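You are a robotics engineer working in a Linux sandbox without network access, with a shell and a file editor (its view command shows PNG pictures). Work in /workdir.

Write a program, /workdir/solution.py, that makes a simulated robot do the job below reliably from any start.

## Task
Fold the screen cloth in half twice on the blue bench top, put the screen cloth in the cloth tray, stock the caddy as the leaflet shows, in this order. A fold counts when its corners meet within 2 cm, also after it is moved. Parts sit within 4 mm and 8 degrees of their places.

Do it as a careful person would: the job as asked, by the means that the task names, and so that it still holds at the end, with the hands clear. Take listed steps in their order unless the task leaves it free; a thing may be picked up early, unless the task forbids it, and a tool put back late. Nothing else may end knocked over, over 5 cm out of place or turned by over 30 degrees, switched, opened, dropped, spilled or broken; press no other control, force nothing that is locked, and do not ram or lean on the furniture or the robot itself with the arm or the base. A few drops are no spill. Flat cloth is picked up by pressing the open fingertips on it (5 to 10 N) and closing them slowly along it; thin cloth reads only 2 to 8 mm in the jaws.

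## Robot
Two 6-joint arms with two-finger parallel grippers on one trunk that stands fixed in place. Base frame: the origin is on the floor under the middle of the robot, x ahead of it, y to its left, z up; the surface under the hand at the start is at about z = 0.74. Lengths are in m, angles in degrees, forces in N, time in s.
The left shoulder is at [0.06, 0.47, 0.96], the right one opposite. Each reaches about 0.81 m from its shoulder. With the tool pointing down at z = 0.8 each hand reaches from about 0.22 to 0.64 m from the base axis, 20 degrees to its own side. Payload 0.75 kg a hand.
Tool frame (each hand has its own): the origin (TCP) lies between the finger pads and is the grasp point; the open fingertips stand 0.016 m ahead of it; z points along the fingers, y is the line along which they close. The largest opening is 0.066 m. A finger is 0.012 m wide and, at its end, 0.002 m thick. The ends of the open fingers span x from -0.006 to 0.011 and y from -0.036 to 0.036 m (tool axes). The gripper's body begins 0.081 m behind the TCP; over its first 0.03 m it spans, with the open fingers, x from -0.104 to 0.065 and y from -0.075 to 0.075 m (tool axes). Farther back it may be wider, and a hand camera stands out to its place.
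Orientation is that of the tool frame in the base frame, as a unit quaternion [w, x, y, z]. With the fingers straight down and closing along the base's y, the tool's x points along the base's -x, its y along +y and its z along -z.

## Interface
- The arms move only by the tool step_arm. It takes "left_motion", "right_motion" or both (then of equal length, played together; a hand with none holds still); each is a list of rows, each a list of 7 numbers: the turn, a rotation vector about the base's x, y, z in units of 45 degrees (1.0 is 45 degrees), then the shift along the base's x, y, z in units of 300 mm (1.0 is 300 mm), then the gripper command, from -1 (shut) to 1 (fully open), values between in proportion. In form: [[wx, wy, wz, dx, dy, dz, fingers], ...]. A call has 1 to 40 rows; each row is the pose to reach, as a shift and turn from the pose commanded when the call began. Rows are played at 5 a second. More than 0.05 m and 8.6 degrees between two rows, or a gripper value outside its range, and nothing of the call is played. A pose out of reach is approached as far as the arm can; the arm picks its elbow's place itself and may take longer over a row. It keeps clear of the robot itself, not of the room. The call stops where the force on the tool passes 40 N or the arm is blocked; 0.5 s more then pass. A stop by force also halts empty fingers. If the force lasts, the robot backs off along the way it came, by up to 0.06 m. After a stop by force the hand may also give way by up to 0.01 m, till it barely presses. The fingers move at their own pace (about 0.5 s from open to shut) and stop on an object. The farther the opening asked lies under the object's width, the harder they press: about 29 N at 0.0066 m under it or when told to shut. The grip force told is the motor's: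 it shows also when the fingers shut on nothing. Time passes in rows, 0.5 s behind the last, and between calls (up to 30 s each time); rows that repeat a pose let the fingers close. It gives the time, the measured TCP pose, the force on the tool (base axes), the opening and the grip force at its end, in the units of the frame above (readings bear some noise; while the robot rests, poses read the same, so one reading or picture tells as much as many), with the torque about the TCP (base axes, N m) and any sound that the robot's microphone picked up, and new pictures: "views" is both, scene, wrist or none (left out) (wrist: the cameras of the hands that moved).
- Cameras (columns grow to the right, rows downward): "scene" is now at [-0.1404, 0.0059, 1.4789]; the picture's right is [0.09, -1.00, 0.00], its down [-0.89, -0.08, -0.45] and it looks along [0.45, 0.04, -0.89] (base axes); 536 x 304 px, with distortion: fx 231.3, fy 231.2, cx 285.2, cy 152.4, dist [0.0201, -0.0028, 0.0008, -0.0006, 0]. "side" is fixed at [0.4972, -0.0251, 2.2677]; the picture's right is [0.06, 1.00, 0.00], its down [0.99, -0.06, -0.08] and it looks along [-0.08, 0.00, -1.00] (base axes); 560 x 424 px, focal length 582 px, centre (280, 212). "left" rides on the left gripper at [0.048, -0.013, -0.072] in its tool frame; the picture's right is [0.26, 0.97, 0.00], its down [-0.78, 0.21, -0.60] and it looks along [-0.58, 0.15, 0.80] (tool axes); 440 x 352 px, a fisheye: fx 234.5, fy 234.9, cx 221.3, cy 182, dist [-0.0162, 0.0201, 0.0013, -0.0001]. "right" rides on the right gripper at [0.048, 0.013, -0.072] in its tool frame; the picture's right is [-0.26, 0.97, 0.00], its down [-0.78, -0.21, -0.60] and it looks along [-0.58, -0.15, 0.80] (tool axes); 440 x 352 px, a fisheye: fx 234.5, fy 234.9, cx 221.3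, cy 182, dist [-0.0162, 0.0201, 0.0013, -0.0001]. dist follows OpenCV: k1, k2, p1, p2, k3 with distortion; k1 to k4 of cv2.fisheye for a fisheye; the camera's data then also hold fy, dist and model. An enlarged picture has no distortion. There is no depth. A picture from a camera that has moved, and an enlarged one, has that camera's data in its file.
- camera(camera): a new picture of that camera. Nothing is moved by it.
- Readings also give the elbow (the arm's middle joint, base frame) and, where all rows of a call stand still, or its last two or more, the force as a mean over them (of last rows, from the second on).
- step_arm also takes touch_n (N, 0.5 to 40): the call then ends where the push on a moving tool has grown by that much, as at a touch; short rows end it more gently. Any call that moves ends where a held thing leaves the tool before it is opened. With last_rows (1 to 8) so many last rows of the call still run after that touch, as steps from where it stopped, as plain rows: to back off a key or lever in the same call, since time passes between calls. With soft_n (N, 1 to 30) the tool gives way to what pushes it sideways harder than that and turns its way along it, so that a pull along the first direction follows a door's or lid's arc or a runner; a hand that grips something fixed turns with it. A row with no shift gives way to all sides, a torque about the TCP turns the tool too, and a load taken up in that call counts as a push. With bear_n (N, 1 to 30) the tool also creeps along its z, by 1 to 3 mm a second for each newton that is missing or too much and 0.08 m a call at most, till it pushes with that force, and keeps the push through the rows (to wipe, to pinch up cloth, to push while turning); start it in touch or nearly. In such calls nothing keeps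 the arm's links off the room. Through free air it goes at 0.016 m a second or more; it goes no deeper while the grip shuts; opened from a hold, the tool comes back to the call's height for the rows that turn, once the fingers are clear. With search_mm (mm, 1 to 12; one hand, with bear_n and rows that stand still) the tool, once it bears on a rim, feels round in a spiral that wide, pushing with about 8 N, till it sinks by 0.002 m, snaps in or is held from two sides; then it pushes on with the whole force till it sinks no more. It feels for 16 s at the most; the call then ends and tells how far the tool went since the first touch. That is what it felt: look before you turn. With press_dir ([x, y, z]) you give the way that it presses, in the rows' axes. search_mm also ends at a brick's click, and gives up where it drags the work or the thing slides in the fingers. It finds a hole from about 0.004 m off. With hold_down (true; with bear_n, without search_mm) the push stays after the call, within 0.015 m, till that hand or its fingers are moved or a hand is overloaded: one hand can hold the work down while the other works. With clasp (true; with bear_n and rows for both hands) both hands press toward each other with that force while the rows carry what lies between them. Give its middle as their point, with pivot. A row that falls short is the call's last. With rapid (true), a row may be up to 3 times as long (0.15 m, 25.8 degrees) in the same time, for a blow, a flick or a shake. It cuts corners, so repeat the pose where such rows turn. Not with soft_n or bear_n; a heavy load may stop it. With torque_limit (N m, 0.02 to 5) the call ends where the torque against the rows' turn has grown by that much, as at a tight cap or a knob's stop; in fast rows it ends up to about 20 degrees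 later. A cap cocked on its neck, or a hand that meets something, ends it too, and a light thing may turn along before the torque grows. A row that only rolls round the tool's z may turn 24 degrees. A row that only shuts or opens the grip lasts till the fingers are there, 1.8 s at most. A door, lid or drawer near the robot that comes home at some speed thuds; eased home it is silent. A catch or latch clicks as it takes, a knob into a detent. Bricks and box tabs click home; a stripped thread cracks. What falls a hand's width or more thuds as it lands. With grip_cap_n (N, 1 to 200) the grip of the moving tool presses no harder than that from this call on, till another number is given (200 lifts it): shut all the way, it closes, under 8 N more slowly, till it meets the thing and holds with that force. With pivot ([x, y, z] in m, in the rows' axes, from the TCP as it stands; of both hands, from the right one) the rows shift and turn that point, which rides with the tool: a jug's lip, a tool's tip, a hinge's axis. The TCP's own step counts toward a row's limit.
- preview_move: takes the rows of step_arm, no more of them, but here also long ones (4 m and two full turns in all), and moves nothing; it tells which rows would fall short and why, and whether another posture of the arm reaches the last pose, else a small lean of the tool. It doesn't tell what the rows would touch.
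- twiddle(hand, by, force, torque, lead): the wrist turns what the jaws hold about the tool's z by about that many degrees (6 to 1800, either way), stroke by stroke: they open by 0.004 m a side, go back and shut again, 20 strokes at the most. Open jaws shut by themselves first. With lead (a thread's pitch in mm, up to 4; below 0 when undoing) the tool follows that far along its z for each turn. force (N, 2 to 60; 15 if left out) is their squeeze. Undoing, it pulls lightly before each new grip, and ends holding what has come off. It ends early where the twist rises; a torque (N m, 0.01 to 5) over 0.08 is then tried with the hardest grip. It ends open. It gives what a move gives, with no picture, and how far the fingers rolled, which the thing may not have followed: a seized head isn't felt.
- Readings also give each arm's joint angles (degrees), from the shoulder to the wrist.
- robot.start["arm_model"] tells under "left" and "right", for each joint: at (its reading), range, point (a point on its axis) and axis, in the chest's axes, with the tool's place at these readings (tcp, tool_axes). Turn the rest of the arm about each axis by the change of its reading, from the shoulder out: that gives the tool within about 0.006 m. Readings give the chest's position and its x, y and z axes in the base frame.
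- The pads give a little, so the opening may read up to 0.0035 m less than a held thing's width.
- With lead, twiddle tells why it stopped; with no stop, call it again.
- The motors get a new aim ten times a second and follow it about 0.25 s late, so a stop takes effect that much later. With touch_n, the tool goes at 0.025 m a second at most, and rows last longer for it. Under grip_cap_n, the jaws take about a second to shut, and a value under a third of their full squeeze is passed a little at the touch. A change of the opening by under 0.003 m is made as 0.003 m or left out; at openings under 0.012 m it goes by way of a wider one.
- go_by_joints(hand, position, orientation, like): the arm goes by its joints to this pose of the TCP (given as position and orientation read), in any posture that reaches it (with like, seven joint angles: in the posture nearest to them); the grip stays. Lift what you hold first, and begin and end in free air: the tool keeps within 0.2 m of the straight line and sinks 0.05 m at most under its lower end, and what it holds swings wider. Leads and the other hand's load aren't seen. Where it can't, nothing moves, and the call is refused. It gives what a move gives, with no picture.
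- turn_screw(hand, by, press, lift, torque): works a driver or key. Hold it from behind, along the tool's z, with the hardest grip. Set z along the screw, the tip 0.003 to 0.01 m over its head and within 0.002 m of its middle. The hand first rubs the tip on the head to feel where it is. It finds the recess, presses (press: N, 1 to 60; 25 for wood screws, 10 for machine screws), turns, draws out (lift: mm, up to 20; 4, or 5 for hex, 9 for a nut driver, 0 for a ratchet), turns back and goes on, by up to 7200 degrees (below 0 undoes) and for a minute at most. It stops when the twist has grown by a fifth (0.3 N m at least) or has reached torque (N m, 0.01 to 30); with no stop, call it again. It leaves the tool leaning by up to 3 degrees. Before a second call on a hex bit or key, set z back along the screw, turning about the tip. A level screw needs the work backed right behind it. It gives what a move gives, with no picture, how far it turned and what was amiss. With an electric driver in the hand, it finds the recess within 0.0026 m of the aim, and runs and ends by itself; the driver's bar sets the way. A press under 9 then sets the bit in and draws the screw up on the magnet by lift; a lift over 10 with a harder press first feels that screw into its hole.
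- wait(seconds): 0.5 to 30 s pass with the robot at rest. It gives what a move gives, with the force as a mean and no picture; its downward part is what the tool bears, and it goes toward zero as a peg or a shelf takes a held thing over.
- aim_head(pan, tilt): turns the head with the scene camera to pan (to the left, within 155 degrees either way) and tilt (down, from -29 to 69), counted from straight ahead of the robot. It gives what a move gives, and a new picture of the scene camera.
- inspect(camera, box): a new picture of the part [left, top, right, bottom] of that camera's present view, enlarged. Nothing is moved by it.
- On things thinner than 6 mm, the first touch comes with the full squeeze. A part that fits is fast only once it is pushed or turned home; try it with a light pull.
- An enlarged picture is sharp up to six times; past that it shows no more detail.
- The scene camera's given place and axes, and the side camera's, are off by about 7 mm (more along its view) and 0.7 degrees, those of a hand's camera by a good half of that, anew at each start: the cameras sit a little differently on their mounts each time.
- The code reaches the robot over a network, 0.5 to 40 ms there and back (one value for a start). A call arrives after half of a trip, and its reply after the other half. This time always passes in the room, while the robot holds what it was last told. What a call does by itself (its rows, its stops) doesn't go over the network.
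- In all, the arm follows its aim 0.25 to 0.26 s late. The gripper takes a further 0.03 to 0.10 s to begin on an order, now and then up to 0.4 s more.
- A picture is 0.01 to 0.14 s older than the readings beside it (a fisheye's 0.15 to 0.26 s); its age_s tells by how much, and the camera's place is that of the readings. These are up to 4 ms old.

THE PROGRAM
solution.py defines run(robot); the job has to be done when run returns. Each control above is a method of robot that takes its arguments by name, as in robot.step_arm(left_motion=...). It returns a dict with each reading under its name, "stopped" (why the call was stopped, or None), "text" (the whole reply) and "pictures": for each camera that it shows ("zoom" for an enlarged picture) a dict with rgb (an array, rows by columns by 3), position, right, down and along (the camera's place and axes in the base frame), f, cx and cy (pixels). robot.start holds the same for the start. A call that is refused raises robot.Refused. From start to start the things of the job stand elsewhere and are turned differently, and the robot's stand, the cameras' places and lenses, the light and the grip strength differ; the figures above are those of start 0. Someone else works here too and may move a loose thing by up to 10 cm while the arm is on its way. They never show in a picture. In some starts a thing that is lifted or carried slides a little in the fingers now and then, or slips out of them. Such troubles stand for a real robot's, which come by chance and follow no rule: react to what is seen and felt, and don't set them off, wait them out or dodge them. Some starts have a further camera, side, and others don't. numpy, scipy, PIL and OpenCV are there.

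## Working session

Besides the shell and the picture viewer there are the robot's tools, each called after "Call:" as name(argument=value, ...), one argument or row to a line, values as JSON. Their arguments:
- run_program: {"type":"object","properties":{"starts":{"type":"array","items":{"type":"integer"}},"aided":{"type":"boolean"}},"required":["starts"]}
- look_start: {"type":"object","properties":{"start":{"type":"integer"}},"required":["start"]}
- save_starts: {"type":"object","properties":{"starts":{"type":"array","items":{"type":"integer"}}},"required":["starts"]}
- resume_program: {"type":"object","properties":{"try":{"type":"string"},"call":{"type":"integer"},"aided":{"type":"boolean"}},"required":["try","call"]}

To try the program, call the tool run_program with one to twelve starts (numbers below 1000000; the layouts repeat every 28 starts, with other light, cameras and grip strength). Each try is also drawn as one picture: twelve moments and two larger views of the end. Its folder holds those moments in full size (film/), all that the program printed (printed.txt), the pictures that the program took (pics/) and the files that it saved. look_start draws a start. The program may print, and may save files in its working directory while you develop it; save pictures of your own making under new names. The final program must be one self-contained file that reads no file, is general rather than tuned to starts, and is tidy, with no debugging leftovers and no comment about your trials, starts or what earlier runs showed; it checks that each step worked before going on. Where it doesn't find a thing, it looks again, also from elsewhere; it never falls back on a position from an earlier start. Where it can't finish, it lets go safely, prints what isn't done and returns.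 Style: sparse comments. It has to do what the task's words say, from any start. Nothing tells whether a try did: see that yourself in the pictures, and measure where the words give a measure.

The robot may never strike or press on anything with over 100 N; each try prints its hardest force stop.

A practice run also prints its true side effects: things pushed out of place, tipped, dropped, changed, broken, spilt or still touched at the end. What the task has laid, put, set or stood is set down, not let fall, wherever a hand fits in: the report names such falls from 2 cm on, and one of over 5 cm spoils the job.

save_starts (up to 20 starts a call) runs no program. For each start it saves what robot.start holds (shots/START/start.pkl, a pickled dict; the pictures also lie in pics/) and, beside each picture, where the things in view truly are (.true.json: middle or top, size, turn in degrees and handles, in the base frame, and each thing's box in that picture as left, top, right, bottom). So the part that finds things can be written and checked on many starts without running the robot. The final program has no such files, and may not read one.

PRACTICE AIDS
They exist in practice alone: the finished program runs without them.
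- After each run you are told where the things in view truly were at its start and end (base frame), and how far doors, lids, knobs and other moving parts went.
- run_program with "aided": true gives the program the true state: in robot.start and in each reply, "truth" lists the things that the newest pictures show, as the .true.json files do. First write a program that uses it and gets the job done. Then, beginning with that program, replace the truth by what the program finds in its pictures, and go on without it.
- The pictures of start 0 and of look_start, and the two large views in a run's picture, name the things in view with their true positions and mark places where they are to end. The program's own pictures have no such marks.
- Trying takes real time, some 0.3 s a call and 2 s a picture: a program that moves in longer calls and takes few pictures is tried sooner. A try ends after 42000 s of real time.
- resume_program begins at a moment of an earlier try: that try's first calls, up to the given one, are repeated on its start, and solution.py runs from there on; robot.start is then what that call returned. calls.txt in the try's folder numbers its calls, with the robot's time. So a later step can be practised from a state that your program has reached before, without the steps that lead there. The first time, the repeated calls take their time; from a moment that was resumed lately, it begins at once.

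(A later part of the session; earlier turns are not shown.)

```bash
cd /workdir && cat src/c_room.py src/c_see.py src/c_things.py
```

```text
def block(low, high, step=0.016):
    sides = [np.linspace(a, b, int(np.ceil((b - a) / step)) + 1) for a, b in zip(low, high)]
    return np.stack(np.meshgrid(*sides), -1).reshape(-1, 3)


FINGER = np.array([[TIP, 0.006, 0.002], [-0.007, 0.013, 0.012], [-0.027, 0.020, 0.022], [-0.037, 0.024, 0.026],
                   [-0.050, 0.030, 0.028], [-0.075, 0.022, 0.028]])
BODY = {hand: np.vstack([block([-0.022, -0.077, -0.074], [0.022, 0.077, -0.074]),
                         block([-0.037, -0.077, -0.094], [0.033, 0.077, -0.094]),
                         block([0.041, y - 0.014, -0.097], [0.069, y + 0.014, -0.069], 0.028),
                         block([-0.115, -0.022, -0.14], [-0.06, 0.022, -0.097], 0.028),
                         *[at(0.037 * toward(np.arange(0, 360, 45)), z) for z in (-0.12, -0.15, -0.18)]])
        for hand, y in zip(HANDS, (-0.016, 0.016))}


def finger_points(side, gap):
    levels = np.arange(TIP, -0.076, -0.0113)
    wide, thick = (np.interp(-levels, -FINGER[:, 0], FINGER[:, k]) for k in (1, 2))
    return np.vstack([np.c_[PAD_X + x * wide, side * (gap / 2 + y * thick), levels]
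                      for x, y in ((-1, 0.2), (-1, 1), (0, 1), (1, 1), (1, 0.2))])


def hand_points(hand, gap):
    """Points on the hand's outside, in its tool frame."""
    return np.vstack([finger_points(-1, gap), finger_points(1, gap), BODY[hand]])


class Solid:
    """An upright box with rounded corners; without sides it is a cylinder."""

    def __init__(self, centre, top, sides=(0, 0), radius=0.0, angle=0.0):
        self.centre, self.top, self.angle = np.array(centre[:2], float), top, angle
        self.half, self.radius = np.array(sides) / 2, radius

    def distance(self, points):
        out = np.abs(spun(points[..., :2] - self.centre, -self.angle)) - self.half
        beside = norm(np.maximum(out, 0)) + np.minimum(out.max(-1), 0) - self.radius
        above = points[..., 2] - self.top
        return np.hypot(np.maximum(beside, 0), np.maximum(above, 0)) + np.minimum(np.maximum(beside, above), 0)


TRUNK = Solid((0, 0), 0.84, (0.36, 1.4))


def clearance(points, solids):
    return min([0.1] + [solid.distance(points).min() for solid in solids])


def swept(hand, poses, gap):
    points = hand_points(hand, gap)
    return np.vstack([points @ axes(pose).T + pose[:3] for pose in poses])


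FINGER_RIM = np.array([[0.0108, 0.0068, 0.005], [0.0082, 0.0005, TIP], [-0.0023, 0.0, TIP], [-0.0062, 0.001, 0.005]])


def find_tips(views):
    """The outer corners of the two open fingertips: tool points and their pixels."""
    view = views[-1]
    (p, R), (c, C) = view.read_tool, view.given
    light = blur(np.log(np.max([v.rgb.max(2) for v in views], axis=0) + 20), 0.7)
    shifts = np.stack(np.meshgrid(*[np.arange(-24, 24.1, 0.5)] * 2), -1).reshape(-1, 2)
    tips, pixels = [], []
    for side in (-1, 1):
        rim = (FINGER_RIM + [0, view.gap / 2, 0]) * [1, side, 1]
        rim_pixels = view.centre + view.f * view.bend((p + rim @ R.T - c) @ C)
        score = 0
        for a, b in zip(rim_pixels[:-1], rim_pixels[1:]):
            out = left_of(unit(b - a)) * -np.sign(cross2(b - a, rim_pixels.mean(0) - a))
            line = np.linspace(a, b, 10)[1:-1] + shifts[:, None]
            score = score + np.minimum(sample(light, line + 1.2 * out) - sample(light, line - 1.2 * out), 0.8).mean(1)
        if score.max() < 0.8:
            return None
        tips.append(rim[1])
        pixels.append(rim_pixels[1] + shifts[score.argmax()])
    return np.array(tips), np.array(pixels)


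def yellow(rgb):
    r, g, b = np.moveaxis(rgb, -1, 0)
    return (g - b > 0.2 * g + 12) & (g > 0.64 * r) & (g < 1.08 * r) & (r > 0.42 * np.percentile(r, 97))


def blue(rgb):
    r, g, b = np.moveaxis(rgb, -1, 0)
    return (b - r > 0.3 * b + 6) & (b > 1.1 * g) & (g > 1.1 * r)


def pale(rgb):
    return (np.ptp(rgb, axis=-1) < 0.22 * rgb.max(-1)) & (rgb.max(-1) > 0.45 * np.percentile(rgb.max(-1), 97))


def largest(mask):
    count, labels, stats, _ = cv2.connectedComponentsWithStats(mask.astype(np.uint8))
    return labels == 1 + stats[1:, cv2.CC_STAT_AREA].argmax() if count > 1 else np.zeros_like(mask, bool)


def cloth_rim(view, ground=blue):
    """Pixels where the cloth borders on what it lies on, and their outward directions."""
    rgb = blur(view.rgb, 0.8)
    contours = cv2.findContours(yellow(rgb).astype(np.uint8), cv2.RETR_EXTERNAL, cv2.CHAIN_APPROX_NONE)[0]
    if not contours:
        return np.zeros((0, 2)), np.zeros((0, 2))
    least = max(map(cv2.contourArea, contours)) / 12
    rims = [gaussian_filter1d(c[:, 0].astype(float), 1.5, axis=0, mode="wrap") for c in contours if cv2.contourArea(c) >= least]
    rim = np.vstack(rims)
    out = left_of(unit(np.vstack([np.roll(r, -3, 0) - np.roll(r, 3, 0) for r in rims])))
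    steps = np.arange(-4, 4.1, 0.25)
    across = sample(rgb[..., 0] - rgb[..., 2], rim[:, None] + out[:, None] * steps[:, None])
    inner, outer = across[:, :4].mean(1, keepdims=True), across[:, -4:].mean(1, keepdims=True)
    share = np.clip((across - outer) / np.maximum(inner - outer, 1), 0, 1).mean(1)
    good = (sample(ground(rgb).astype(np.float32), rim + 4 * out) > 0.9) & view.shows(rim, 6)
    return (rim + out * (8.25 * share - 4.125)[:, None])[good], out[good]


def rim_on_bench(view, pixels, out):
    points = view.ground(pixels, CLOTH_Z)
    along = unit(view.ground(pixels + left_of(out), CLOTH_Z) - points)
    normals = left_of(along)
    return points, normals * np.sign((normals * (view.ground(pixels + out, CLOTH_Z) - points)).sum(1))[:, None]


def match_rim(rig, view, scene):
    """Ties a hand camera to the scene camera by the cloth's rim; False if they do not agree."""
    calibration = rig.calibration
    scene_pixels, scene_out = cloth_rim(scene)
    pixels, out = cloth_rim(view)
    if min(len(pixels), len(scene_pixels)) < 60:
        return False
    known, known_normals = rim_on_bench(calibration.place(scene), scene_pixels, scene_out)
    keep = np.linspace(0, len(pixels) - 1, 60).astype(int)
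    pixels, out = pixels[keep], out[keep]
    tree = cKDTree(np.c_[known, 0.04 * known_normals])
    before = calibration.x.copy(), list(calibration.terms)
    for reach, spread in ((0.06, 0.02), (0.025, 0.008), (0.012, 0.003)):
        points, normals = rim_on_bench(calibration.place(view), pixels, out)
        distance, nearest = tree.query(np.c_[points, 0.04 * normals])
        good = distance < reach
        if good.sum() < 20:
            calibration.x, calibration.terms = before
            return False
        calibration.terms = list(before[1])
        calibration.add_shared(view, pixels[good], scene, scene_pixels[nearest[good]], CLOTH_Z, spread,
                               known_normals[nearest[good]])
        calibration.solve(2)
    calibration.place(scene)
    return True


def quad_corners(points, normals):
    """Corners, anticlockwise, of the square rim, of which one side may be hidden; None if more is."""
    if len(points) < 40:
        return None
    outs = toward(np.degrees(np.angle(np.exp(4j * np.radians(bearing(normals))).sum())) / 4 + np.array([0, 90, 180, 270]))
    sides = [points[normals @ out > 0.85] for out in outs]
    sides = [side[np.abs(side @ out - np.median(side @ out)) < 0.02] if len(side) else side for side, out in zip(sides, outs)]
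    seen = [len(side) > 8 and np.ptp(side @ left_of(out)) > 0.1 for side, out in zip(sides, outs)]
    if sum(seen) < 3:
        return None
    sides = [sides[k] if seen[k] else sides[k - 2] + outs[k] * (CLOTH_SIDE - 0.002) for k in range(4)]
    corners = []
    for pair in ((0, 1), (1, 2), (2, 3), (3, 0)):
        corner = sum(outs[k] * np.median(sides[k] @ outs[k]) for k in pair)
        for _ in range(2):
            lines = []
            for k in pair:
                far = norm(sides[k] - corner)
                near = sides[k][far <= max(0.07, far.min() + 0.06, np.sort(far)[5])].astype(np.float32)
                dx, dy, x, y = cv2.fitLine(near, cv2.DIST_L1, 0, 1e-4, 1e-3)[:, 0]
                lines.append(([-dy, dx], dx * y - dy * x))
            corner = np.linalg.lstsq(*map(np.array, zip(*lines)), rcond=None)[0]
        corners.append(corner)
    return np.array(corners, float)


# Log red over green, log blue over green, log brightness over the bench's; then their spreads.
SHADES = {"bench": (-0.41, 0.33, -0.1, 0.11, 0.1, 0.45), "black": (0.0, 0.03, -0.9, 0.08, 0.08, 0.33),
          "grey": (-0.04, 0.06, -0.35, 0.08, 0.08, 0.45), "white": (-0.02, 0.0, 0.25, 0.08, 0.07, 0.42),
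          "teal": (-1.05, 0.05, -0.2, 0.3, 0.1, 0.6), "green": (-0.76, -0.42, -0.4, 0.2, 0.2, 0.6),
          "orange": (0.6, -0.85, 0.1, 0.13, 0.25, 0.6), "pink": (0.38, 0.18, 0.1, 0.13, 0.09, 0.55),
          "purple": (0.32, 0.7, -0.2, 0.17, 0.17, 0.6), "red": (0.95, 0.1, -0.1, 0.25, 0.14, 0.6)}
BENCH_TONE = np.array([-0.39, 0.325, 0])
CADDY_TOP = BENCH + 0.0288
HOLE_FLOOR = BENCH + 0.005
RING = 0.0045


def unhidden(view):
    """The pixels that neither the robot's plate nor the fingers cover."""
    grid = np.stack(np.meshgrid(*[np.arange(4, n + 4, 8) for n in view.size]), -1)
    behind = view.ground(grid, TRUNK.top)[..., 0] if view.p[2] > TRUNK.top else np.ones(grid.shape[:2])
    mask = (cv2.resize(behind, None, fx=8, fy=8)[:view.size[1], :view.size[0]] > TRUNK.half[0] + 0.005).astype(np.uint8)
    if view.owner != "scene":
        p, R = view.tool
        for side in (-1, 1):
            points = finger_points(side, view.gap)
            for level in np.arange(TIP, -0.04, -0.0113):
                pixels = view.pixel(p + points[np.abs(points[:, 2] - level + 0.006) < 0.008] @ R.T)
                cv2.fillConvexPoly(mask, cv2.convexHull(np.clip(pixels, -4000, 4000).astype(np.int32)), 0)
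    return grown(mask, -2).astype(np.float32)


def likeness(view, shade):
    """How well each pixel shows a shade, from 0 to 1; "any" tells which pixels count.

    The bench is the colour standard, and it tints what lies in shadow.
    """
    if not view.likeness:
        r, g, b = np.moveaxis(np.log(blur(view.rgb, 0.6) + 12), -1, 0)
        seen = np.stack([r - g, b - g, np.maximum(np.maximum(r, g), b)], -1)
        bench = (np.abs(seen[..., :2] - BENCH_TONE[:2]) < 0.2).all(-1)
        seen -= np.median(seen[bench], axis=0) - BENCH_TONE if bench.mean() > 0.03 else [0, 0, np.log(135)]
        view.likeness["any"] = unhidden(view)
        for name, s in SHADES.items():
            off = seen - s[:3]
            if name != "bench":
                tint = np.clip(off @ BENCH_TONE / (BENCH_TONE @ BENCH_TONE), 0, np.clip(0.15 - 0.5 * off[..., 2], 0, 0.4))
                off -= tint[..., None] * BENCH_TONE
            far = ((off / s[3:]) ** 2).sum(-1)
            view.likeness[name] = np.exp(-far ** 1.5 / 6).astype(np.float32) * view.likeness["any"]
    return view.likeness[shade]


def facing(eye, axis):
    """Axes of a round thing: toward the eye, sideways, along it."""
    side = unit(np.cross(axis, eye))
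    return np.stack([np.cross(side, axis), side, np.broadcast_to(axis, side.shape)], -2)


class Part:
    """A round thing: its hole in the caddy, where it is held, and its outline as height, radius, shade; all in mm."""

    def __init__(self, name, hole, hold, *outline):
        self.name, self.hole, self.hold, self.shade = name, np.array(hole) / 1000, hold / 1000, outline[0][2]
        self.levels, self.radii = np.array([point[:2] for point in outline]).T / 1000
        self.shades = [point[2] for point in outline]
        self.height, self.radius = self.levels[-1], self.radii[0]
        self.ring = self.radius + 0.0015 + RING / 2
        self.bands = []
        for k in range(1, len(outline)):
            if k == 1 or self.shades[k] != self.shades[k - 1]:
                self.bands.append((self.shades[k], []))
            (r0, r1), (z0, z1) = self.radii[k - 1:k + 1], self.levels[k - 1:k + 1]
            count = int(np.hypot(r1 - r0, z1 - z0) / 0.014) + 1
            for share in (np.arange(count) + 0.5) / count:
                r, z = r0 + (r1 - r0) * share, z0 + (z1 - z0) * share
                for c, s in toward(np.array([-52, 0, 52] + [130, -130] * int(r1 == 0))):
                    self.bands[-1][1].append((r * c, r * s, z, (z1 - z0) * c * r / count, (r0 - r1) * r / count))
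        for side in (-1, 1):
            self.bands.append(("bench", [(0, side * (self.radius + 0.005), z, 1e-4, 5e-5) for z in np.linspace(0.1, 0.9, 4) * self.height]))
        self.bands.append(("bench", [(self.radius + 0.006, 0, 0, 1e-4, 1e-4), (-max(self.radii[-2], 0.01) - 0.006, 0, self.height, 1e-4, 1e-4)]))

    def width(self, z):
        return 2 * np.interp(z, self.levels, self.radii)

    def evidence(self, views, feet, axis=UP):
        """How well the pictures bear out that the part is there, from 0 to 1; every band has to fit."""
        eyes = [unit(view.p - feet - axis * self.height / 2) for view in views]
        frames = [facing(eye, axis) for eye in eyes]
        total = weights = 0
        for shade, marks in self.bands:
            marks, fit, seen, area = np.array(marks), 0, 0, 1e-9
            for view, eye, frame in zip(views, eyes, frames):
                pixels = view.pixel(feet[..., None, :] + marks[:, :3] @ frame)
                shown = np.maximum((frame[..., ::2, :] * eye[..., None, :]).sum(-1) @ marks[:, 3:].T, 0)
                fit = fit + (sample(likeness(view, shade), pixels) * shown).sum(-1)
                seen = seen + (sample(likeness(view, "any"), pixels) * shown).sum(-1)
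                area = area + shown.sum(-1)
            least = 0.25 if shade == "bench" else 0.04
            total = total + np.sqrt(area) * np.log(least + (1 - least) * (fit + 0.02 * area) / (seen + 0.1 * area))
            weights = weights + np.sqrt(area)
        return np.exp(total / weights)

    def edges(self, eye, foot, axis):
        """The visible edges: points from the foot, ways out of the shade and along the edge, and the shades."""
        frame = facing(eye - foot, axis)
        eye = frame @ (eye - foot)
        found, hidden_below = [], 2
        for k in range(1, len(self.levels)):
            (r0, r1), (z0, z1), shade = self.radii[k - 1:k + 1], self.levels[k - 1:k + 1], self.shades[k]
            hidden = (r0 + (r1 - r0) / (z1 - z0 + 1e-6) * (eye[2] - z0)) / eye[0]
            if z1 - z0 > 0.005 and abs(hidden) < 0.8:
                for z in np.arange(z0 + 0.002, z1, 0.004):
                    for c, s in toward(np.degrees(np.arccos(hidden)) * np.array([-1, 1])):
                        found.append((shade, [c * self.width(z) / 2, s * self.width(z) / 2, z], [c, s, 0], [(r1 - r0) * c, (r1 - r0) * s, z1 - z0]))
            for c, s in toward(np.arange(0, 360, 7.5 if k == 1 else 15)) if r0 > 0.006 else ():
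                if c > hidden + max(0.35, 0.004 / eye[0]) and (c < hidden_below or shade != self.shades[k - 1]):
                    found.append((shade, [r0 * c, r0 * s, z0], unit([(r0 - r1) * c, (r0 - r1) * s, z0 - z1]), [-s, c, 0]))
            hidden_below = hidden
        shades, *vectors = map(np.array, zip(*found))
        sight = vectors[0][:, None] + (eye - vectors[0])[:, None] * np.linspace(0.02, 0.6, 30)[:, None]
        free = ((norm(sight[..., :2]) > self.width(sight[..., 2]) / 2 - 0.0005) | (sight[..., 2] > self.height)).all(1)
        return *(v[free] @ frame for v in vectors), shades[free]

    def opening(self, play):
        return self.width(self.hold - 0.008) + play

    def solids(self, foot):
        """The standing part as a stack of cylinders."""
        steps = [k for k in range(len(self.levels) - 1) if self.radii[k] > self.radii[k + 1:].max() + 0.0015]
        return [Solid(foot, foot[2] + (self.levels[k] + self.levels[k + 1]) / 2, radius=self.radii[k:].max()) for k in steps]


# In the leaflet's order.
PARTS = [
    Part("screen spray", (-28.9, 31), 66, (0, 16, "teal"), (43, 16, "teal"), (66, 16, "white"), (78.5, 16, "teal"),
         (81.5, 11, "teal"), (93, 11, "white"), (93, 7, "white"), (108, 7, "white"), (108, 0, "white")),
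    Part("solvent bottle", (-88.2, 31), 58, (0, 19, "white"), (38.5, 19, "white"), (61, 19, "black"), (69, 19, "white"),
         (80, 10, "white"), (92.5, 10, "black"), (92.5, 5, "black"), (106, 2, "black"), (106, 0, "black")),
    Part("air blower", (86.65, 31), 46, (0, 22, "orange"), (44, 22, "orange"), (55, 19.2, "orange"), (64, 13, "orange"),
         (69, 7.5, "orange"), (108, 2, "black"), (108, 0, "black")),
    Part("finger cot tube", (25.4, 31), 58, (0, 14.5, "grey"), (32, 14.5, "grey"), (54.6, 14.5, "white"), (60, 14.5, "grey"),
         (70, 15, "black"), (70, 0, "black")),
    Part("sticker tub", (86.65, -34.5), 50, (0, 17.5, "pink"), (49.4, 17.5, "pink"), (58, 18, "white"), (58, 0, "white")),
    Part("inspection torch", (25.4, -34.5), 78, (0, 11.5, "purple"), (64.5, 11.5, "purple"), (72, 14, "purple"), (84, 14, "black"),
         (84, 11, "black"), (84, 0, "grey")),
    Part("lens brush", (-28.9, -34.5), 47, (0, 10.5, "red"), (49.6, 10.5, "red"), (52, 7.5, "red"), (62, 6.5, "any"),
         (80, 9, "black"), (80, 0, "black")),
    Part("swab tube", (-88.2, -34.5), 72, (0, 13, "green"), (41, 13, "green"), (64, 13, "white"), (74, 13, "green"),
         (86, 13.5, "white"), (86, 0, "white"))]


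def climb(score, start, steps, rounds=3):
    """The best place near a start, by grids that get finer."""
    grid = np.stack(np.meshgrid(*[np.arange(-2, 3)] * len(steps)), -1).reshape(-1, len(steps))
    for k in range(rounds):
        places = start + grid * steps / 2 ** k
        scores = score(places)
        start = places[scores.argmax()]
    return start, scores.max()


def find_standing(part, views, low, high, solids=()):
    """The likeliest foot of a standing part between two corners and beside some solids, and how sure that is."""
    def score(xy):
        return part.evidence(views, at(xy, BENCH))
    places = block([*low, BENCH], [*high, BENCH], 0.005)
    for solid in solids:
        places = places[solid.distance(places + 0.02 * UP) > 0.005]
    best = places[np.argsort(-score(places))[:5], :2]
    xy, sure = max((climb(score, xy, [0.003] * 2) for xy in best), key=lambda found: found[1])
    return at(xy, BENCH), sure


def fit_edges(view, place, freedoms, outs, alongs, shades, reaches):
    """Moves a model, place(change), till its edges lie on the picture's; a change of 1 is a likely one."""
    change, tones = np.zeros(freedoms), np.log(blur(view.rgb, 0.8) + 30)
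    for reach in reaches:
        points = place(change)
        pixels, scale = view.pixel(points), view.f[0] / norm(points - view.p).mean()
        normals = left_of(unit(view.pixel(points + 0.001 * unit(alongs)) - pixels))
        normals *= np.sign((normals * (view.pixel(points + 0.001 * outs) - pixels)).sum(1))[:, None]
        steps, half = np.arange(-reach * scale - 0.5, reach * scale + 0.6, 0.25), max(1.5, 0.0008 * scale)
        line = pixels[:, None] + normals[:, None] * steps[:, None]

        def drop(image, by):
            return sample(image, line - by * normals[:, None]) - sample(image, line + by * normals[:, None])
        fits = sum(drop(likeness(view, shade), half) * (shades == shade)[:, None] for shade in set(shades))
        response = np.sqrt(np.maximum(fits, 0)) * norm(drop(tones, 0.7)) * (sample(likeness(view, "any"), line + half * normals[:, None]) > 0.9)
        best = response.argmax(1)
        good = (fits[np.arange(len(best)), best] > 0.15) & (response.max(1) > 0.03) & (best > 0) & (best < len(steps) - 1)
        found, noise = line[np.arange(len(best)), best], max(0.4, 0.15 * reach * scale)

        def miss(x):
            d = ((view.pixel(place(x)) - found) * normals).sum(1)[good] / noise
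            return np.r_[0.5 * np.sign(d) * np.sqrt(np.log1p(d * d)), x]
        change = least_squares(miss, change, method="lm").x
    return change, good & (np.abs(((view.pixel(place(change)) - found) * normals).sum(1)) < 2 * noise)


def fit_part(part, view, foot, axis, ways, turns, reaches, above=-1.0):
    """The part's foot and axis by its edges, and the share of them found; it may shift along ways and turn about its hold."""
    edges = part.edges(view.p, foot, axis)
    points, outs, alongs, shades = (column[edges[0] @ axis > above] for column in edges)
    ways, turns, hold = np.reshape(ways, (-1, 3)), np.reshape(turns, (-1, 3)), axis * part.hold

    def place(change, points=points):
        return foot + hold + change[:len(ways)] @ ways + (points - hold) @ turn(change[len(ways):] @ turns).T
    change, found = fit_edges(view, place, len(ways) + len(turns), outs, alongs, shades, reaches)
    foot, top = place(change, np.array([[0, 0, 0], axis]))
    return foot, top - foot, found.mean()


def fit_caddy(view, caddy, reaches):
    """The middles of the holes by the edges of their rings, and the share of each ring found."""
    holes = at(caddy[:2] + spun([part.hole for part in PARTS], caddy[2]), CADDY_TOP)
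    ways, middle = at(toward(np.arange(0, 360, 15)), 0), holes.mean(0)
    rows = [(hole + way * (part.ring + side * RING / 2), side * way, np.cross(UP, way), part.shade)
            for hole, part in zip(holes, PARTS) for way in ways for side in (-1, 1)]
    points, outs, alongs, shades = map(np.array, zip(*rows))

    def place(change, points=points):
        return middle + change[:3] * [0.006, 0.006, 0.003] + (points - middle) @ turn(change[3:] * np.radians([0.8, 0.8, 3])).T
    change, found = fit_edges(view, place, 6, outs, alongs, shades, reaches)
    return place(change, holes), found.reshape(len(PARTS), -1).mean(1)


def plan_view(image, view, low, high, z, step):
    """A picture redrawn on a level, rows along x and columns along y."""
    xy = np.stack(np.meshgrid(*[np.arange(a, b, step) for a, b in zip(low, high)], indexing="ij"), -1)
    return sample(image, view.pixel(at(xy, z))), xy


def find_caddy(views, low, high, step=0.002):
    """The caddy's middle and angle by its coloured rings, and how sure that is."""
    offsets = np.arange(-17, 18) * step
    distance, rings = np.hypot(*np.meshgrid(offsets, offsets)), []
    for part in PARTS:
        plans, xy = zip(*[plan_view(likeness(view, part.shade), view, low, high, CADDY_TOP, step) for view in views])
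        on, off = np.abs(distance - part.ring) < 0.002, np.abs(np.abs(distance - part.ring) - 0.006) < 0.002
        rings.append(blur(np.maximum(cv2.filter2D(np.mean(plans, axis=0), -1, on / on.sum() - off / off.sum()), 0), 0.8))

    def score(places):
        return np.mean([sample(ring, ((places[:, :2] + spun(part.hole, places[:, 2]) - low) / step)[:, ::-1])
                        for part, ring in zip(PARTS, rings)], axis=0)
    angles = np.arange(0, 360, 1.5)
    places = np.vstack([np.c_[xy[0].reshape(-1, 2)[ring.argmax()] - spun(part.hole, angles), angles] for part, ring in zip(PARTS, rings)])
    return climb(score, places[score(places).argmax()], [0.002, 0.002, 1.0], 4)


def fit_standing(part, view, foot):
    foot, _, share = fit_part(part, view, foot, UP, np.diag([0.004, 0.004, 0.002]), [], (0.005, 0.0025, 0.0015))
    return foot, share
```

```bash
cd /workdir && cat src/d_bench.py src/e_parts.py
```

```text
PARK = {"left": np.array([0.35, 0.52, 1.04, 0, 0, 0]), "right": np.array([0.32, -0.6, 1.04, 0, 0, 0])}
LOOKOUTS = np.array([[0.27, -0.3, 1.0, 0, -5, 0], [0.33, -0.52, 1.0, 60, 0, 0], [0.36, -0.1, 1.0, -70, 0, 0]])
RIGHT_SIDE = np.array([[0.17, -0.66], [0.74, 0.14]])
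LEFT_SIDE = np.array([[0.17, 0.05], [0.72, 0.74]])
TRAY_SIDE, TRAY_TOP = 0.22, BENCH + 0.025


class Frame:
    """Plane axes: u at an angle from the base's x, v to its left."""

    def __init__(self, origin, angle):
        self.origin, self.angle = np.array(origin[:2], float), angle
        self.u = toward(angle)
        self.v = left_of(self.u)

    def xy(self, s, t=0.0):
        return self.origin + np.multiply.outer(s, self.u) + np.multiply.outer(t, self.v)

    def local(self, xy):
        return spun(np.asarray(xy)[..., :2] - self.origin, -self.angle)


def between(a, b, share):
    return Frame(a.origin + (b.origin - a.origin) * share, a.angle + (b.angle - a.angle) * share)


def area(low, high, z=BENCH):
    return block([*low, z], [*high, z], 9)


def around(xy, half):
    return area(xy - half, xy + half)


def go(rig, paths, gaps=None, **options):
    if not rig.move(paths, gaps, **options):
        raise Failed("an arm was held up on its way")


def park(rig, *hands):
    paths = {}
    for hand in hands:
        pose = rig.pose(hand)
        paths[hand] = [raised(pose, max(0, BENCH + 0.21 - pose[2])), PARK[hand]]
    go(rig, paths, pace=0.04)


def find_tray(view, step=0.002):
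    pale = sum(likeness(view, shade) for shade in ("white", "grey")) + yellow(view.rgb)
    plan, xy = plan_view(pale.astype(np.float32), view, *LEFT_SIDE, TRAY_TOP - 0.008, step)
    for outline in cv2.findContours(grown(grown(plan > 0.3, 2), -2).astype(np.uint8), cv2.RETR_EXTERNAL, cv2.CHAIN_APPROX_SIMPLE)[0]:
        middle, sides, angle = cv2.minAreaRect(outline)
        if (np.abs(np.array(sides) * step - TRAY_SIDE - 0.012) < 0.022).all() and cv2.contourArea(outline) > 0.88 * np.prod(sides):
            return Frame(LEFT_SIDE[0] + np.array(middle[::-1]) * step, (45 - angle) % 90 - 45)
    return None


def find_edge(view):
    """From which x on the bench top is seen."""
    plan, xy = plan_view(likeness(view, "bench"), view, (0.17, LEFT_SIDE[0, 1]), (0.4, 0.55), BENCH, 0.002)
    return xy[((plan > 0.2).mean(1) > 0.3).argmax(), 0, 0]


def caddy_at(place):
    return Solid(place[:2], CADDY_TOP, (0.24, 0.125), angle=place[2])


class Backdrop:
    """The large things at the back of the bench, which lean away from their outline in a scene picture."""

    def __init__(self, view):
        free = likeness(view, "bench") + yellow(view.rgb)
        plan, xy = plan_view(free.astype(np.float32), view, (0.56, -0.2), (0.8, 0.2), BENCH, 0.004)
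        self.outline = cKDTree(np.vstack([xy[grown(grown(plan < 0.1, -8), 8)], [9, 9]]))

    def distance(self, points):
        return self.outline.query(points[..., :2], distance_upper_bound=0.1)[0] + 0.5 * (points[..., 2] - BENCH) - 0.006


class Bench:
    """Where the things were last seen; parts holds the feet of those that stand on the bench."""

    def __init__(self, rig):
        self.rig, self.parts, self.seated, self.caddy, self.tray, self.edge = rig, {}, [], None, None, None

    def hole(self, part):
        return at(self.caddy[:2] + spun(part.hole, self.caddy[2]), HOLE_FLOOR)

    def solids(self, but=()):
        tray = Solid(self.tray.origin, TRAY_TOP, (TRAY_SIDE, TRAY_SIDE), angle=self.tray.angle)
        feet = [(part, foot) for part, foot in self.parts.items() if part not in but] + [(part, self.hole(part)) for part in self.seated]
        return [TRUNK, caddy_at(self.caddy), tray] + [solid for part, foot in feet for solid in part.solids(foot)]

    def see_tray(self):
        for pan in (0, 25):
            self.rig.aim_head(pan, 50)
            view = self.rig.zoom(area(*LEFT_SIDE))
            self.tray, self.edge = find_tray(view), find_edge(view)
            note("tray", self, view)
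            if self.tray is not None:
                return self.rig.aim_head(0, 50)
        raise Failed("the cloth tray is not to be seen")

    def survey(self, held=None):
        """Finds the caddy and the standing parts, from more sides as long as one is missing."""
        park(self.rig, "right")
        self.rig.aim_head(0, 50)
        views, wanted = [self.rig.zoom(area(*RIGHT_SIDE, BENCH + 0.04))], [part for part in PARTS if part not in self.seated + [held]]
        for pose in LOOKOUTS:
            go(self.rig, {"right": pose}, rest=2, pace=0.04)
            views.append(self.rig.wrist("right"))
            self.caddy, sure = find_caddy(views, *RIGHT_SIDE)
            found = {part: find_standing(part, views, *RIGHT_SIDE, self.solids(PARTS)) for part in wanted}
            self.parts = {part: foot for part, (foot, evidence) in found.items() if evidence > 0.4}
            note("parts", self, sure, found, views)
            if sure > 0.1 - 0.008 * len(self.seated) and len(self.parts) == len(wanted):
                return

    def is_disturbed(self, view):
        """Whether a hand camera sees a standing part away from its place."""
        found = [(find_standing(part, [view], foot[:2] - 0.11, foot[:2] + 0.11, self.solids([part])), foot) for part, foot in self.parts.items()]
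        note("others", " ".join("%.2f/%.0f" % (sure, 1000 * norm(now - foot)) for (now, sure), foot in found))
        return any(sure > 0.6 and norm(now - foot) > 0.03 for (now, sure), foot in found)


def see_cloth(rig):
    """An enlarged picture of the cloth."""
    for pan in (0, 20, -20):
        rig.aim_head(pan, 50)
        whole = rig.scene()
        plan, xy = plan_view(yellow(whole.rgb).astype(np.float32), whole, (0.17, -0.4), (0.8, 0.5), BENCH, 0.005)
        points = xy[largest(plan > 0.5)]
        if len(points) > 400:
            return rig.zoom(area(points.min(0) - 0.04, points.max(0) + 0.04))
    raise Failed("the screen cloth is not to be seen")


def corners_in(rig, view):
    """The spread cloth's corners: far left, near left, near right, far right."""
    corners = quad_corners(*rim_on_bench(rig.calibration.place(view), *cloth_rim(view)))
    if corners is None:
        raise Failed("the screen cloth does not lie spread out")
    return corners


def has_moved(rig, before, now):
    """Whether the cloth's rim, as far as it is seen now, has left its place."""
    (known, known_normals), (points, normals) = (rim_on_bench(rig.calibration.place(view), *cloth_rim(view)) for view in (before, now))
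    return len(points) > 40 and np.mean(cKDTree(np.c_[known, 0.02 * known_normals]).query(np.c_[points, 0.02 * normals])[0] > 0.008) > 0.3


def calibrate(rig, hand, side):
    """Ties a hand to the scene camera by looking at the cloth from four sides."""
    arm = rig.arms[hand]
    for _ in range(3):
        scene, views = see_cloth(rig), []
        middle = corners_in(rig, scene).mean(0)
        for back, aside, z, twist, tilt, roll in ((0.01, 0.19, 0.92, -10, 0, 0), (0.12, 0.16, 0.99, -25, 10, 8),
                                                  (0.13, 0.1, 0.91, 30, 0, -8), (0.19, -0.04, 0.96, -15, 12, 0)):
            out = np.array([max(0.27, middle[0] - back), middle[1] + side * aside]) - arm.shoulder[:2]
            xy = arm.shoulder[:2] + unit(out) * min(norm(out), 0.55)
            go(rig, {hand: np.r_[xy, z, bearing(middle - xy) + side * twist, tilt, side * roll]}, rest=2, pace=0.04)
            views.append(rig.wrist(hand))
        park(rig, hand)
        tips = find_tips(views)
        if tips is not None and not has_moved(rig, scene, rig.zoom(around(middle, 0.25))):
            rig.calibration.add_tips(views[-1], *tips)
            if sum(match_rim(rig, view, scene) for view in views) >= 3:
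                return
    raise Failed(f"the {hand} hand's camera does not agree with the head's")


TRAVEL = BENCH + 0.148
GRIP = 20
TILTS, HEADINGS = np.meshgrid(np.arange(-15, 46, 5.0), np.arange(-160, 161, 10.0), indexing="ij")


def holding(part, foot, heading, tilt):
    return np.r_[foot + UP * part.hold - axes([0, 0, 0, heading, tilt, 0])[:, 0] * PAD_X, heading, tilt, 0]


def postures(bench, part, foot, play):
    """For each tilt, the best pose for holding a standing part, and its merit: its clearance, less tolls."""
    arm = bench.rig.arms["right"]
    angles = np.c_[arm.outward(foot) + HEADINGS.ravel(), -TILTS.ravel()]
    R = Rotation.from_euler("ZY", angles, degrees=True).as_matrix() * [-1, 1, -1]
    tcp = foot + UP * part.hold - R[..., 0] * PAD_X
    points = tcp[:, None] + hand_points("right", part.opening(play)) @ R.transpose(0, 2, 1)
    room = np.full(len(R), 0.012)
    for solid in bench.solids([part]) + [Solid((0, 0), BENCH, (9, 9)), Solid(arm.shoulder, 1.1, radius=0.1)]:
        if solid.distance(at(foot, BENCH)) < 0.16:
            room = np.minimum(room, solid.distance(points).min(1))
    toll = np.zeros(len(R))
    for lift in (0, 0.11):
        wrist = tcp + UP * lift - R[..., 2] * arm.hand_length - arm.shoulder
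        out = unit(wrist[:, :2])
        droop = np.arctan2(wrist[:, 2], norm(wrist[:, :2])) - np.arccos(np.minimum(norm(wrist) / 0.605, 1))
        forward = (R[:, :2, 2] * out).sum(1)
        straight, bent_up = forward * np.cos(droop) + R[:, 2, 2] * np.sin(droop), R[:, 2, 2] * np.cos(droop) - forward * np.sin(droop)
        toll = np.max([toll, norm(wrist) - Arm.REACH + 0.004, 0.17 - norm(wrist[:, :2]), 0.3 * (straight - 0.94), 0.1 * (bent_up + 0.1)], axis=0)
    merit = (room - 2 * toll).reshape(TILTS.shape) - 3e-6 * TILTS ** 2 - 1.2e-7 * HEADINGS ** 2
    return [holding(part, foot, arm.outward(foot) + HEADINGS[0, k], tilt) for k, tilt in zip(merit.argmax(1), TILTS[:, 0])], merit.max(1)


def travel(rig, goal, height, gaps=None):
    """Leads the right hand straight up to a height, and along it till it is over a pose."""
    go(rig, {"right": [raised(pose, max(0, height - pose[2])) for pose in (rig.pose("right"), goal)]}, gaps, rest=2)


def release(rig, gap):
    rig.grip({"right": gap}, rows=2, rest=1, grip_cap_n=200)
    pose = rig.pose("right")
    go(rig, {"right": raised(pose, max(0.005, TRAVEL - pose[2]))}, pace=0.015, rest=2)


def free_spot(bench, part, near, needed=None):
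    """A place to stand a part, near a point and clear of the needed points."""
    spots = block([max(bench.edge + 0.04, 0.27), -0.56, BENCH], [0.58, -0.05, BENCH], 0.015)
    room = [solid.distance(spots) for solid in bench.solids([part])] + [np.full(len(spots), 0.07)]
    if needed is not None:
        room.append(cKDTree(needed[needed[:, 2] < BENCH + part.height + 0.02, :2]).query(spots[:, :2])[0] - 0.01)
    return spots[(np.min(room, axis=0) - 0.03 * norm(spots - near)).argmax()]


class Errand:
    """Taking a part somewhere with the right hand; once it is held, foot and axis place it in the tool's frame."""

    def __init__(self, bench, part):
        self.rig, self.bench, self.part = bench.rig, bench, part
        self.foot = self.axis = self.row = None
        self.rows_tried, self.suspicious = [], True

    def holds(self):
        return self.foot is not None and self.rig.gap("right") > 0.6 * self.part.opening(0)

    def look(self):
        if not self.holds():
            raise Failed(f"the {self.part.name} slipped out of the hand")
        return self.rig.wrist("right")

    def pick(self, goal):
        rig, part = self.rig, self.part
        if part not in self.bench.parts:
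            raise Failed(f"the {part.name} is not to be seen standing")
        near = self.bench.parts[part]
        (poses, here), (_, there) = postures(self.bench, part, near, 0.018), postures(self.bench, part, goal, 0.008)
        tried = sum(0.005 * (np.abs(np.arange(len(here)) - row) < 2) for row in self.rows_tried)
        self.row = (np.minimum(here, there) + 0.3 * (here + there) - tried).argmax()
        self.rows_tried.append(self.row)
        pose = poses[self.row]
        note("---", part.name, pose[3:5], here[self.row] * 1000, there[self.row] * 1000)
        travel(rig, pose, TRAVEL, {"right": part.opening(0.018)})
        view = rig.wrist("right")
        starts = [find_standing(part, [view], near[:2] - 0.02, near[:2] + 0.02)[0], *near + at(block([-0.005] * 2 + [0], [0.005] * 2 + [0], 0.005), 0)]
        foot, share = max((fit_standing(part, view, start) for start in starts), key=lambda fit: fit[1])
        foot = at(foot, BENCH)
        note("stand", part, (foot - near) * 1000, share, part.evidence([view], foot))
        if share < 0.15 or part.evidence([view], foot) < 0.35:
            raise Failed(f"the {part.name} does not stay in its place")
        if self.suspicious and self.bench.is_disturbed(view):
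            self.suspicious = False
            raise Failed(f"the things round the {part.name} do not stay in place")
        pose = holding(part, foot, *pose[3:5])
        go(rig, {"right": [raised(pose, TRAVEL - pose[2] - 0.008), pose]}, pace=0.014)
        foot, share = fit_standing(part, rig.wrist("right"), foot)
        pose = holding(part, foot, *pose[3:5])
        note("down", part, (pose - rig.pose("right"))[:3] * 1000, share)
        if share < 0.2:
            raise Failed(f"the {part.name} is not between the fingers")
        if norm(pose[:3] - rig.pose("right")[:3]) > 0.002:
            go(rig, {"right": pose}, pace=0.004)
        pose = rig.pose("right")
        self.foot, self.axis = (foot - pose[:3]) @ axes(pose) * [1, 0, 1], unit(axes(pose)[2] * [1, 0, 1])
        rig.grip({"right": 0.0}, rows=3, rest=2, grip_cap_n=GRIP)
        note("gap", rig.gap("right") * 1000, rig.reading["right_grip_force"])
        del self.bench.parts[part]

    def seen(self, view, slide=0.0, swing=0.0, above=-1.0):
        """The held part's foot and axis by its edges, and the share of them found; the search may begin slid and swung."""
        p, R = view.tool
        axis = turn([0, np.radians(swing), 0]) @ self.axis
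        foot = self.foot + self.axis * self.part.hold - axis * (self.part.hold + slide)
        foot, axis, share = fit_part(self.part, view, p + R @ foot, R @ axis, R.T * [[0.002], [0.001], [0.0015]],
                                     R.T[:2] * np.radians([[1.0], [2.0]]), (0.004, 0.002, 0.0012), above)
        return (foot - p) @ R, axis @ R, share

    def has_slid(self, view):
        foot, _, share = self.seen(view, above=0.02)
        note("slid", self.part, (foot - self.foot) * 1000, share)
        return norm(foot - self.foot) > 0.003

    def bring(self, goal):
        """Carries the part over a point and sees how it sits in the hand; gives the pose to leave it in, and the picture."""
        poses, merits = postures(self.bench, self.part, goal, 0.008)
        if merits[self.row] < -0.006:
            raise Failed(f"there is no room to leave the {self.part.name}")
        travel(self.rig, poses[self.row], BENCH + 0.125 + self.part.hold)
        view = self.look()
        fits = [self.seen(view, slide, swing) for slide in (0, 0.005, 0.01) for swing in (0, -6, 6)]
        best = max(fits, key=lambda fit: fit[2] + 0.1 * (fit is fits[0]))
        note("held", self.part, (best[0] - self.foot) * 1000, np.degrees(view.tool[1] @ best[1])[:2], " ".join("%.0f" % (100 * f[2]) for f in fits))
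        self.foot, self.axis, _ = best
        return poses[self.row], view

    def upright(self, foot, like):
        """The pose, near another, in which the held part stands upright on a point."""
        R = axes(like)
        lean = np.cross(R @ self.axis, UP)
        R = turn(lean * np.clip(2 - np.radians(3) / (norm(lean) + 1e-9), 0, 1)) @ R
        return pose_of(foot - R @ self.foot, R)

    def see_hole(self, view, reaches):
        """The middle of the part's ring; None if the caddy is not in its place."""
        holes, shares = fit_caddy(view, self.bench.caddy, reaches)
        note("rings", shares * 100)
        if np.sort(shares)[-2] < 0.2 and shares[PARTS.index(self.part)] < 0.45:
            return None
        angle, shift = rigid_fit(np.array([part.hole for part in PARTS]), holes[:, :2])
        self.bench.caddy = np.r_[shift, angle]
        return holes[PARTS.index(self.part)]

    def enter(self, hole, like):
        """Lines the part up and dips it into its hole; gives the pose reached, or None if something was amiss."""
        rig = self.rig
        go(rig, {"right": [self.upright(hole + UP * height, like) for height in (max(0.03, rig.pose("right")[2] - like[2] - 0.045), 0.01)]}, pace=0.015)
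        for height in (0.007, 0.006, None):
            view = self.look()
            hole = self.see_hole(view, (0.004, 0.002, 0.0015))
            if hole is None or self.has_slid(view):
                return None
            off = view.tool[0] + view.tool[1] @ self.foot - hole
            note("over", self.part, off * 1000)
            if norm(off[:2]) < 0.001 or height is None:
                break
            go(rig, {"right": self.upright(hole + UP * height, like)}, pace=0.015)
        pose = self.upright(hole - UP * 0.006, like)
        arrived = rig.move({"right": pose}, pace=0.004) and rig.pose("right")[2] < pose[2] + 0.0025
        note("in", self.part, (rig.pose("right") - pose)[:3] * 1000, rig.reading["right_force"])
        return pose if arrived and not self.has_slid(self.look()) else None

    def insert(self):
        rig, bench, part = self.rig, self.bench, self.part
        self.pick(bench.hole(part))
        for _ in range(5):
            like, view = self.bring(bench.hole(part))
            hole = self.see_hole(view, (0.008, 0.004, 0.002, 0.0015))
            pose = None if hole is None else self.enter(hole, like)
            if hole is None:
                bench.survey(part)
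            elif pose is not None:
                go(rig, {"right": raised(pose, -0.0165)}, pace=0.006)
                note("seat", part, (rig.pose("right") - raised(pose, -0.0165))[:3] * 1000, rig.reading["right_force"])
                self.foot = None
                release(rig, part.opening(0.008))
                view = rig.wrist("right")
                self.see_hole(view, (0.004, 0.002, 0.0015))
                foot, _, share = fit_part(part, view, bench.hole(part), UP, np.diag([0.001, 0.001, 0.003]), [], (0.004, 0.002, 0.0015), 0.03)
                note("left", part, (foot - bench.hole(part)) * 1000, share, part.evidence([view], bench.hole(part)))
                return bench.seated.append(part)
        raise Failed(f"the {part.name} does not go into its hole")

    def set_down(self, spot):
        pose = self.upright(spot, self.bring(spot)[0])
        go(self.rig, {"right": [raised(pose, 0.03), raised(pose, 0.006)]}, pace=0.015)
        self.rig.press({"right": pose}, 3)
        self.foot, self.bench.parts[self.part] = None, spot
        release(self.rig, self.part.opening(0.012))

    def set_aside(self, needed):
        spot = free_spot(self.bench, self.part, self.bench.parts.get(self.part, PARK["right"][:3]), needed)
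        self.pick(spot)
        self.set_down(spot)

    def persist(self, work, *details):
        """Does the work; where it goes wrong, the hand is freed and it begins again with a new look."""
        for last in (False, False, False, True):
            try:
                return work(self, *details)
            except Failed as trouble:
                note("trouble", self.part, trouble)
                if self.holds():
                    self.set_down(free_spot(self.bench, self.part, self.rig.pose("right")[:3]))
                self.foot = None
                release(self.rig, self.part.opening(0.018))
                if last:
                    raise trouble
                self.bench.survey()
```

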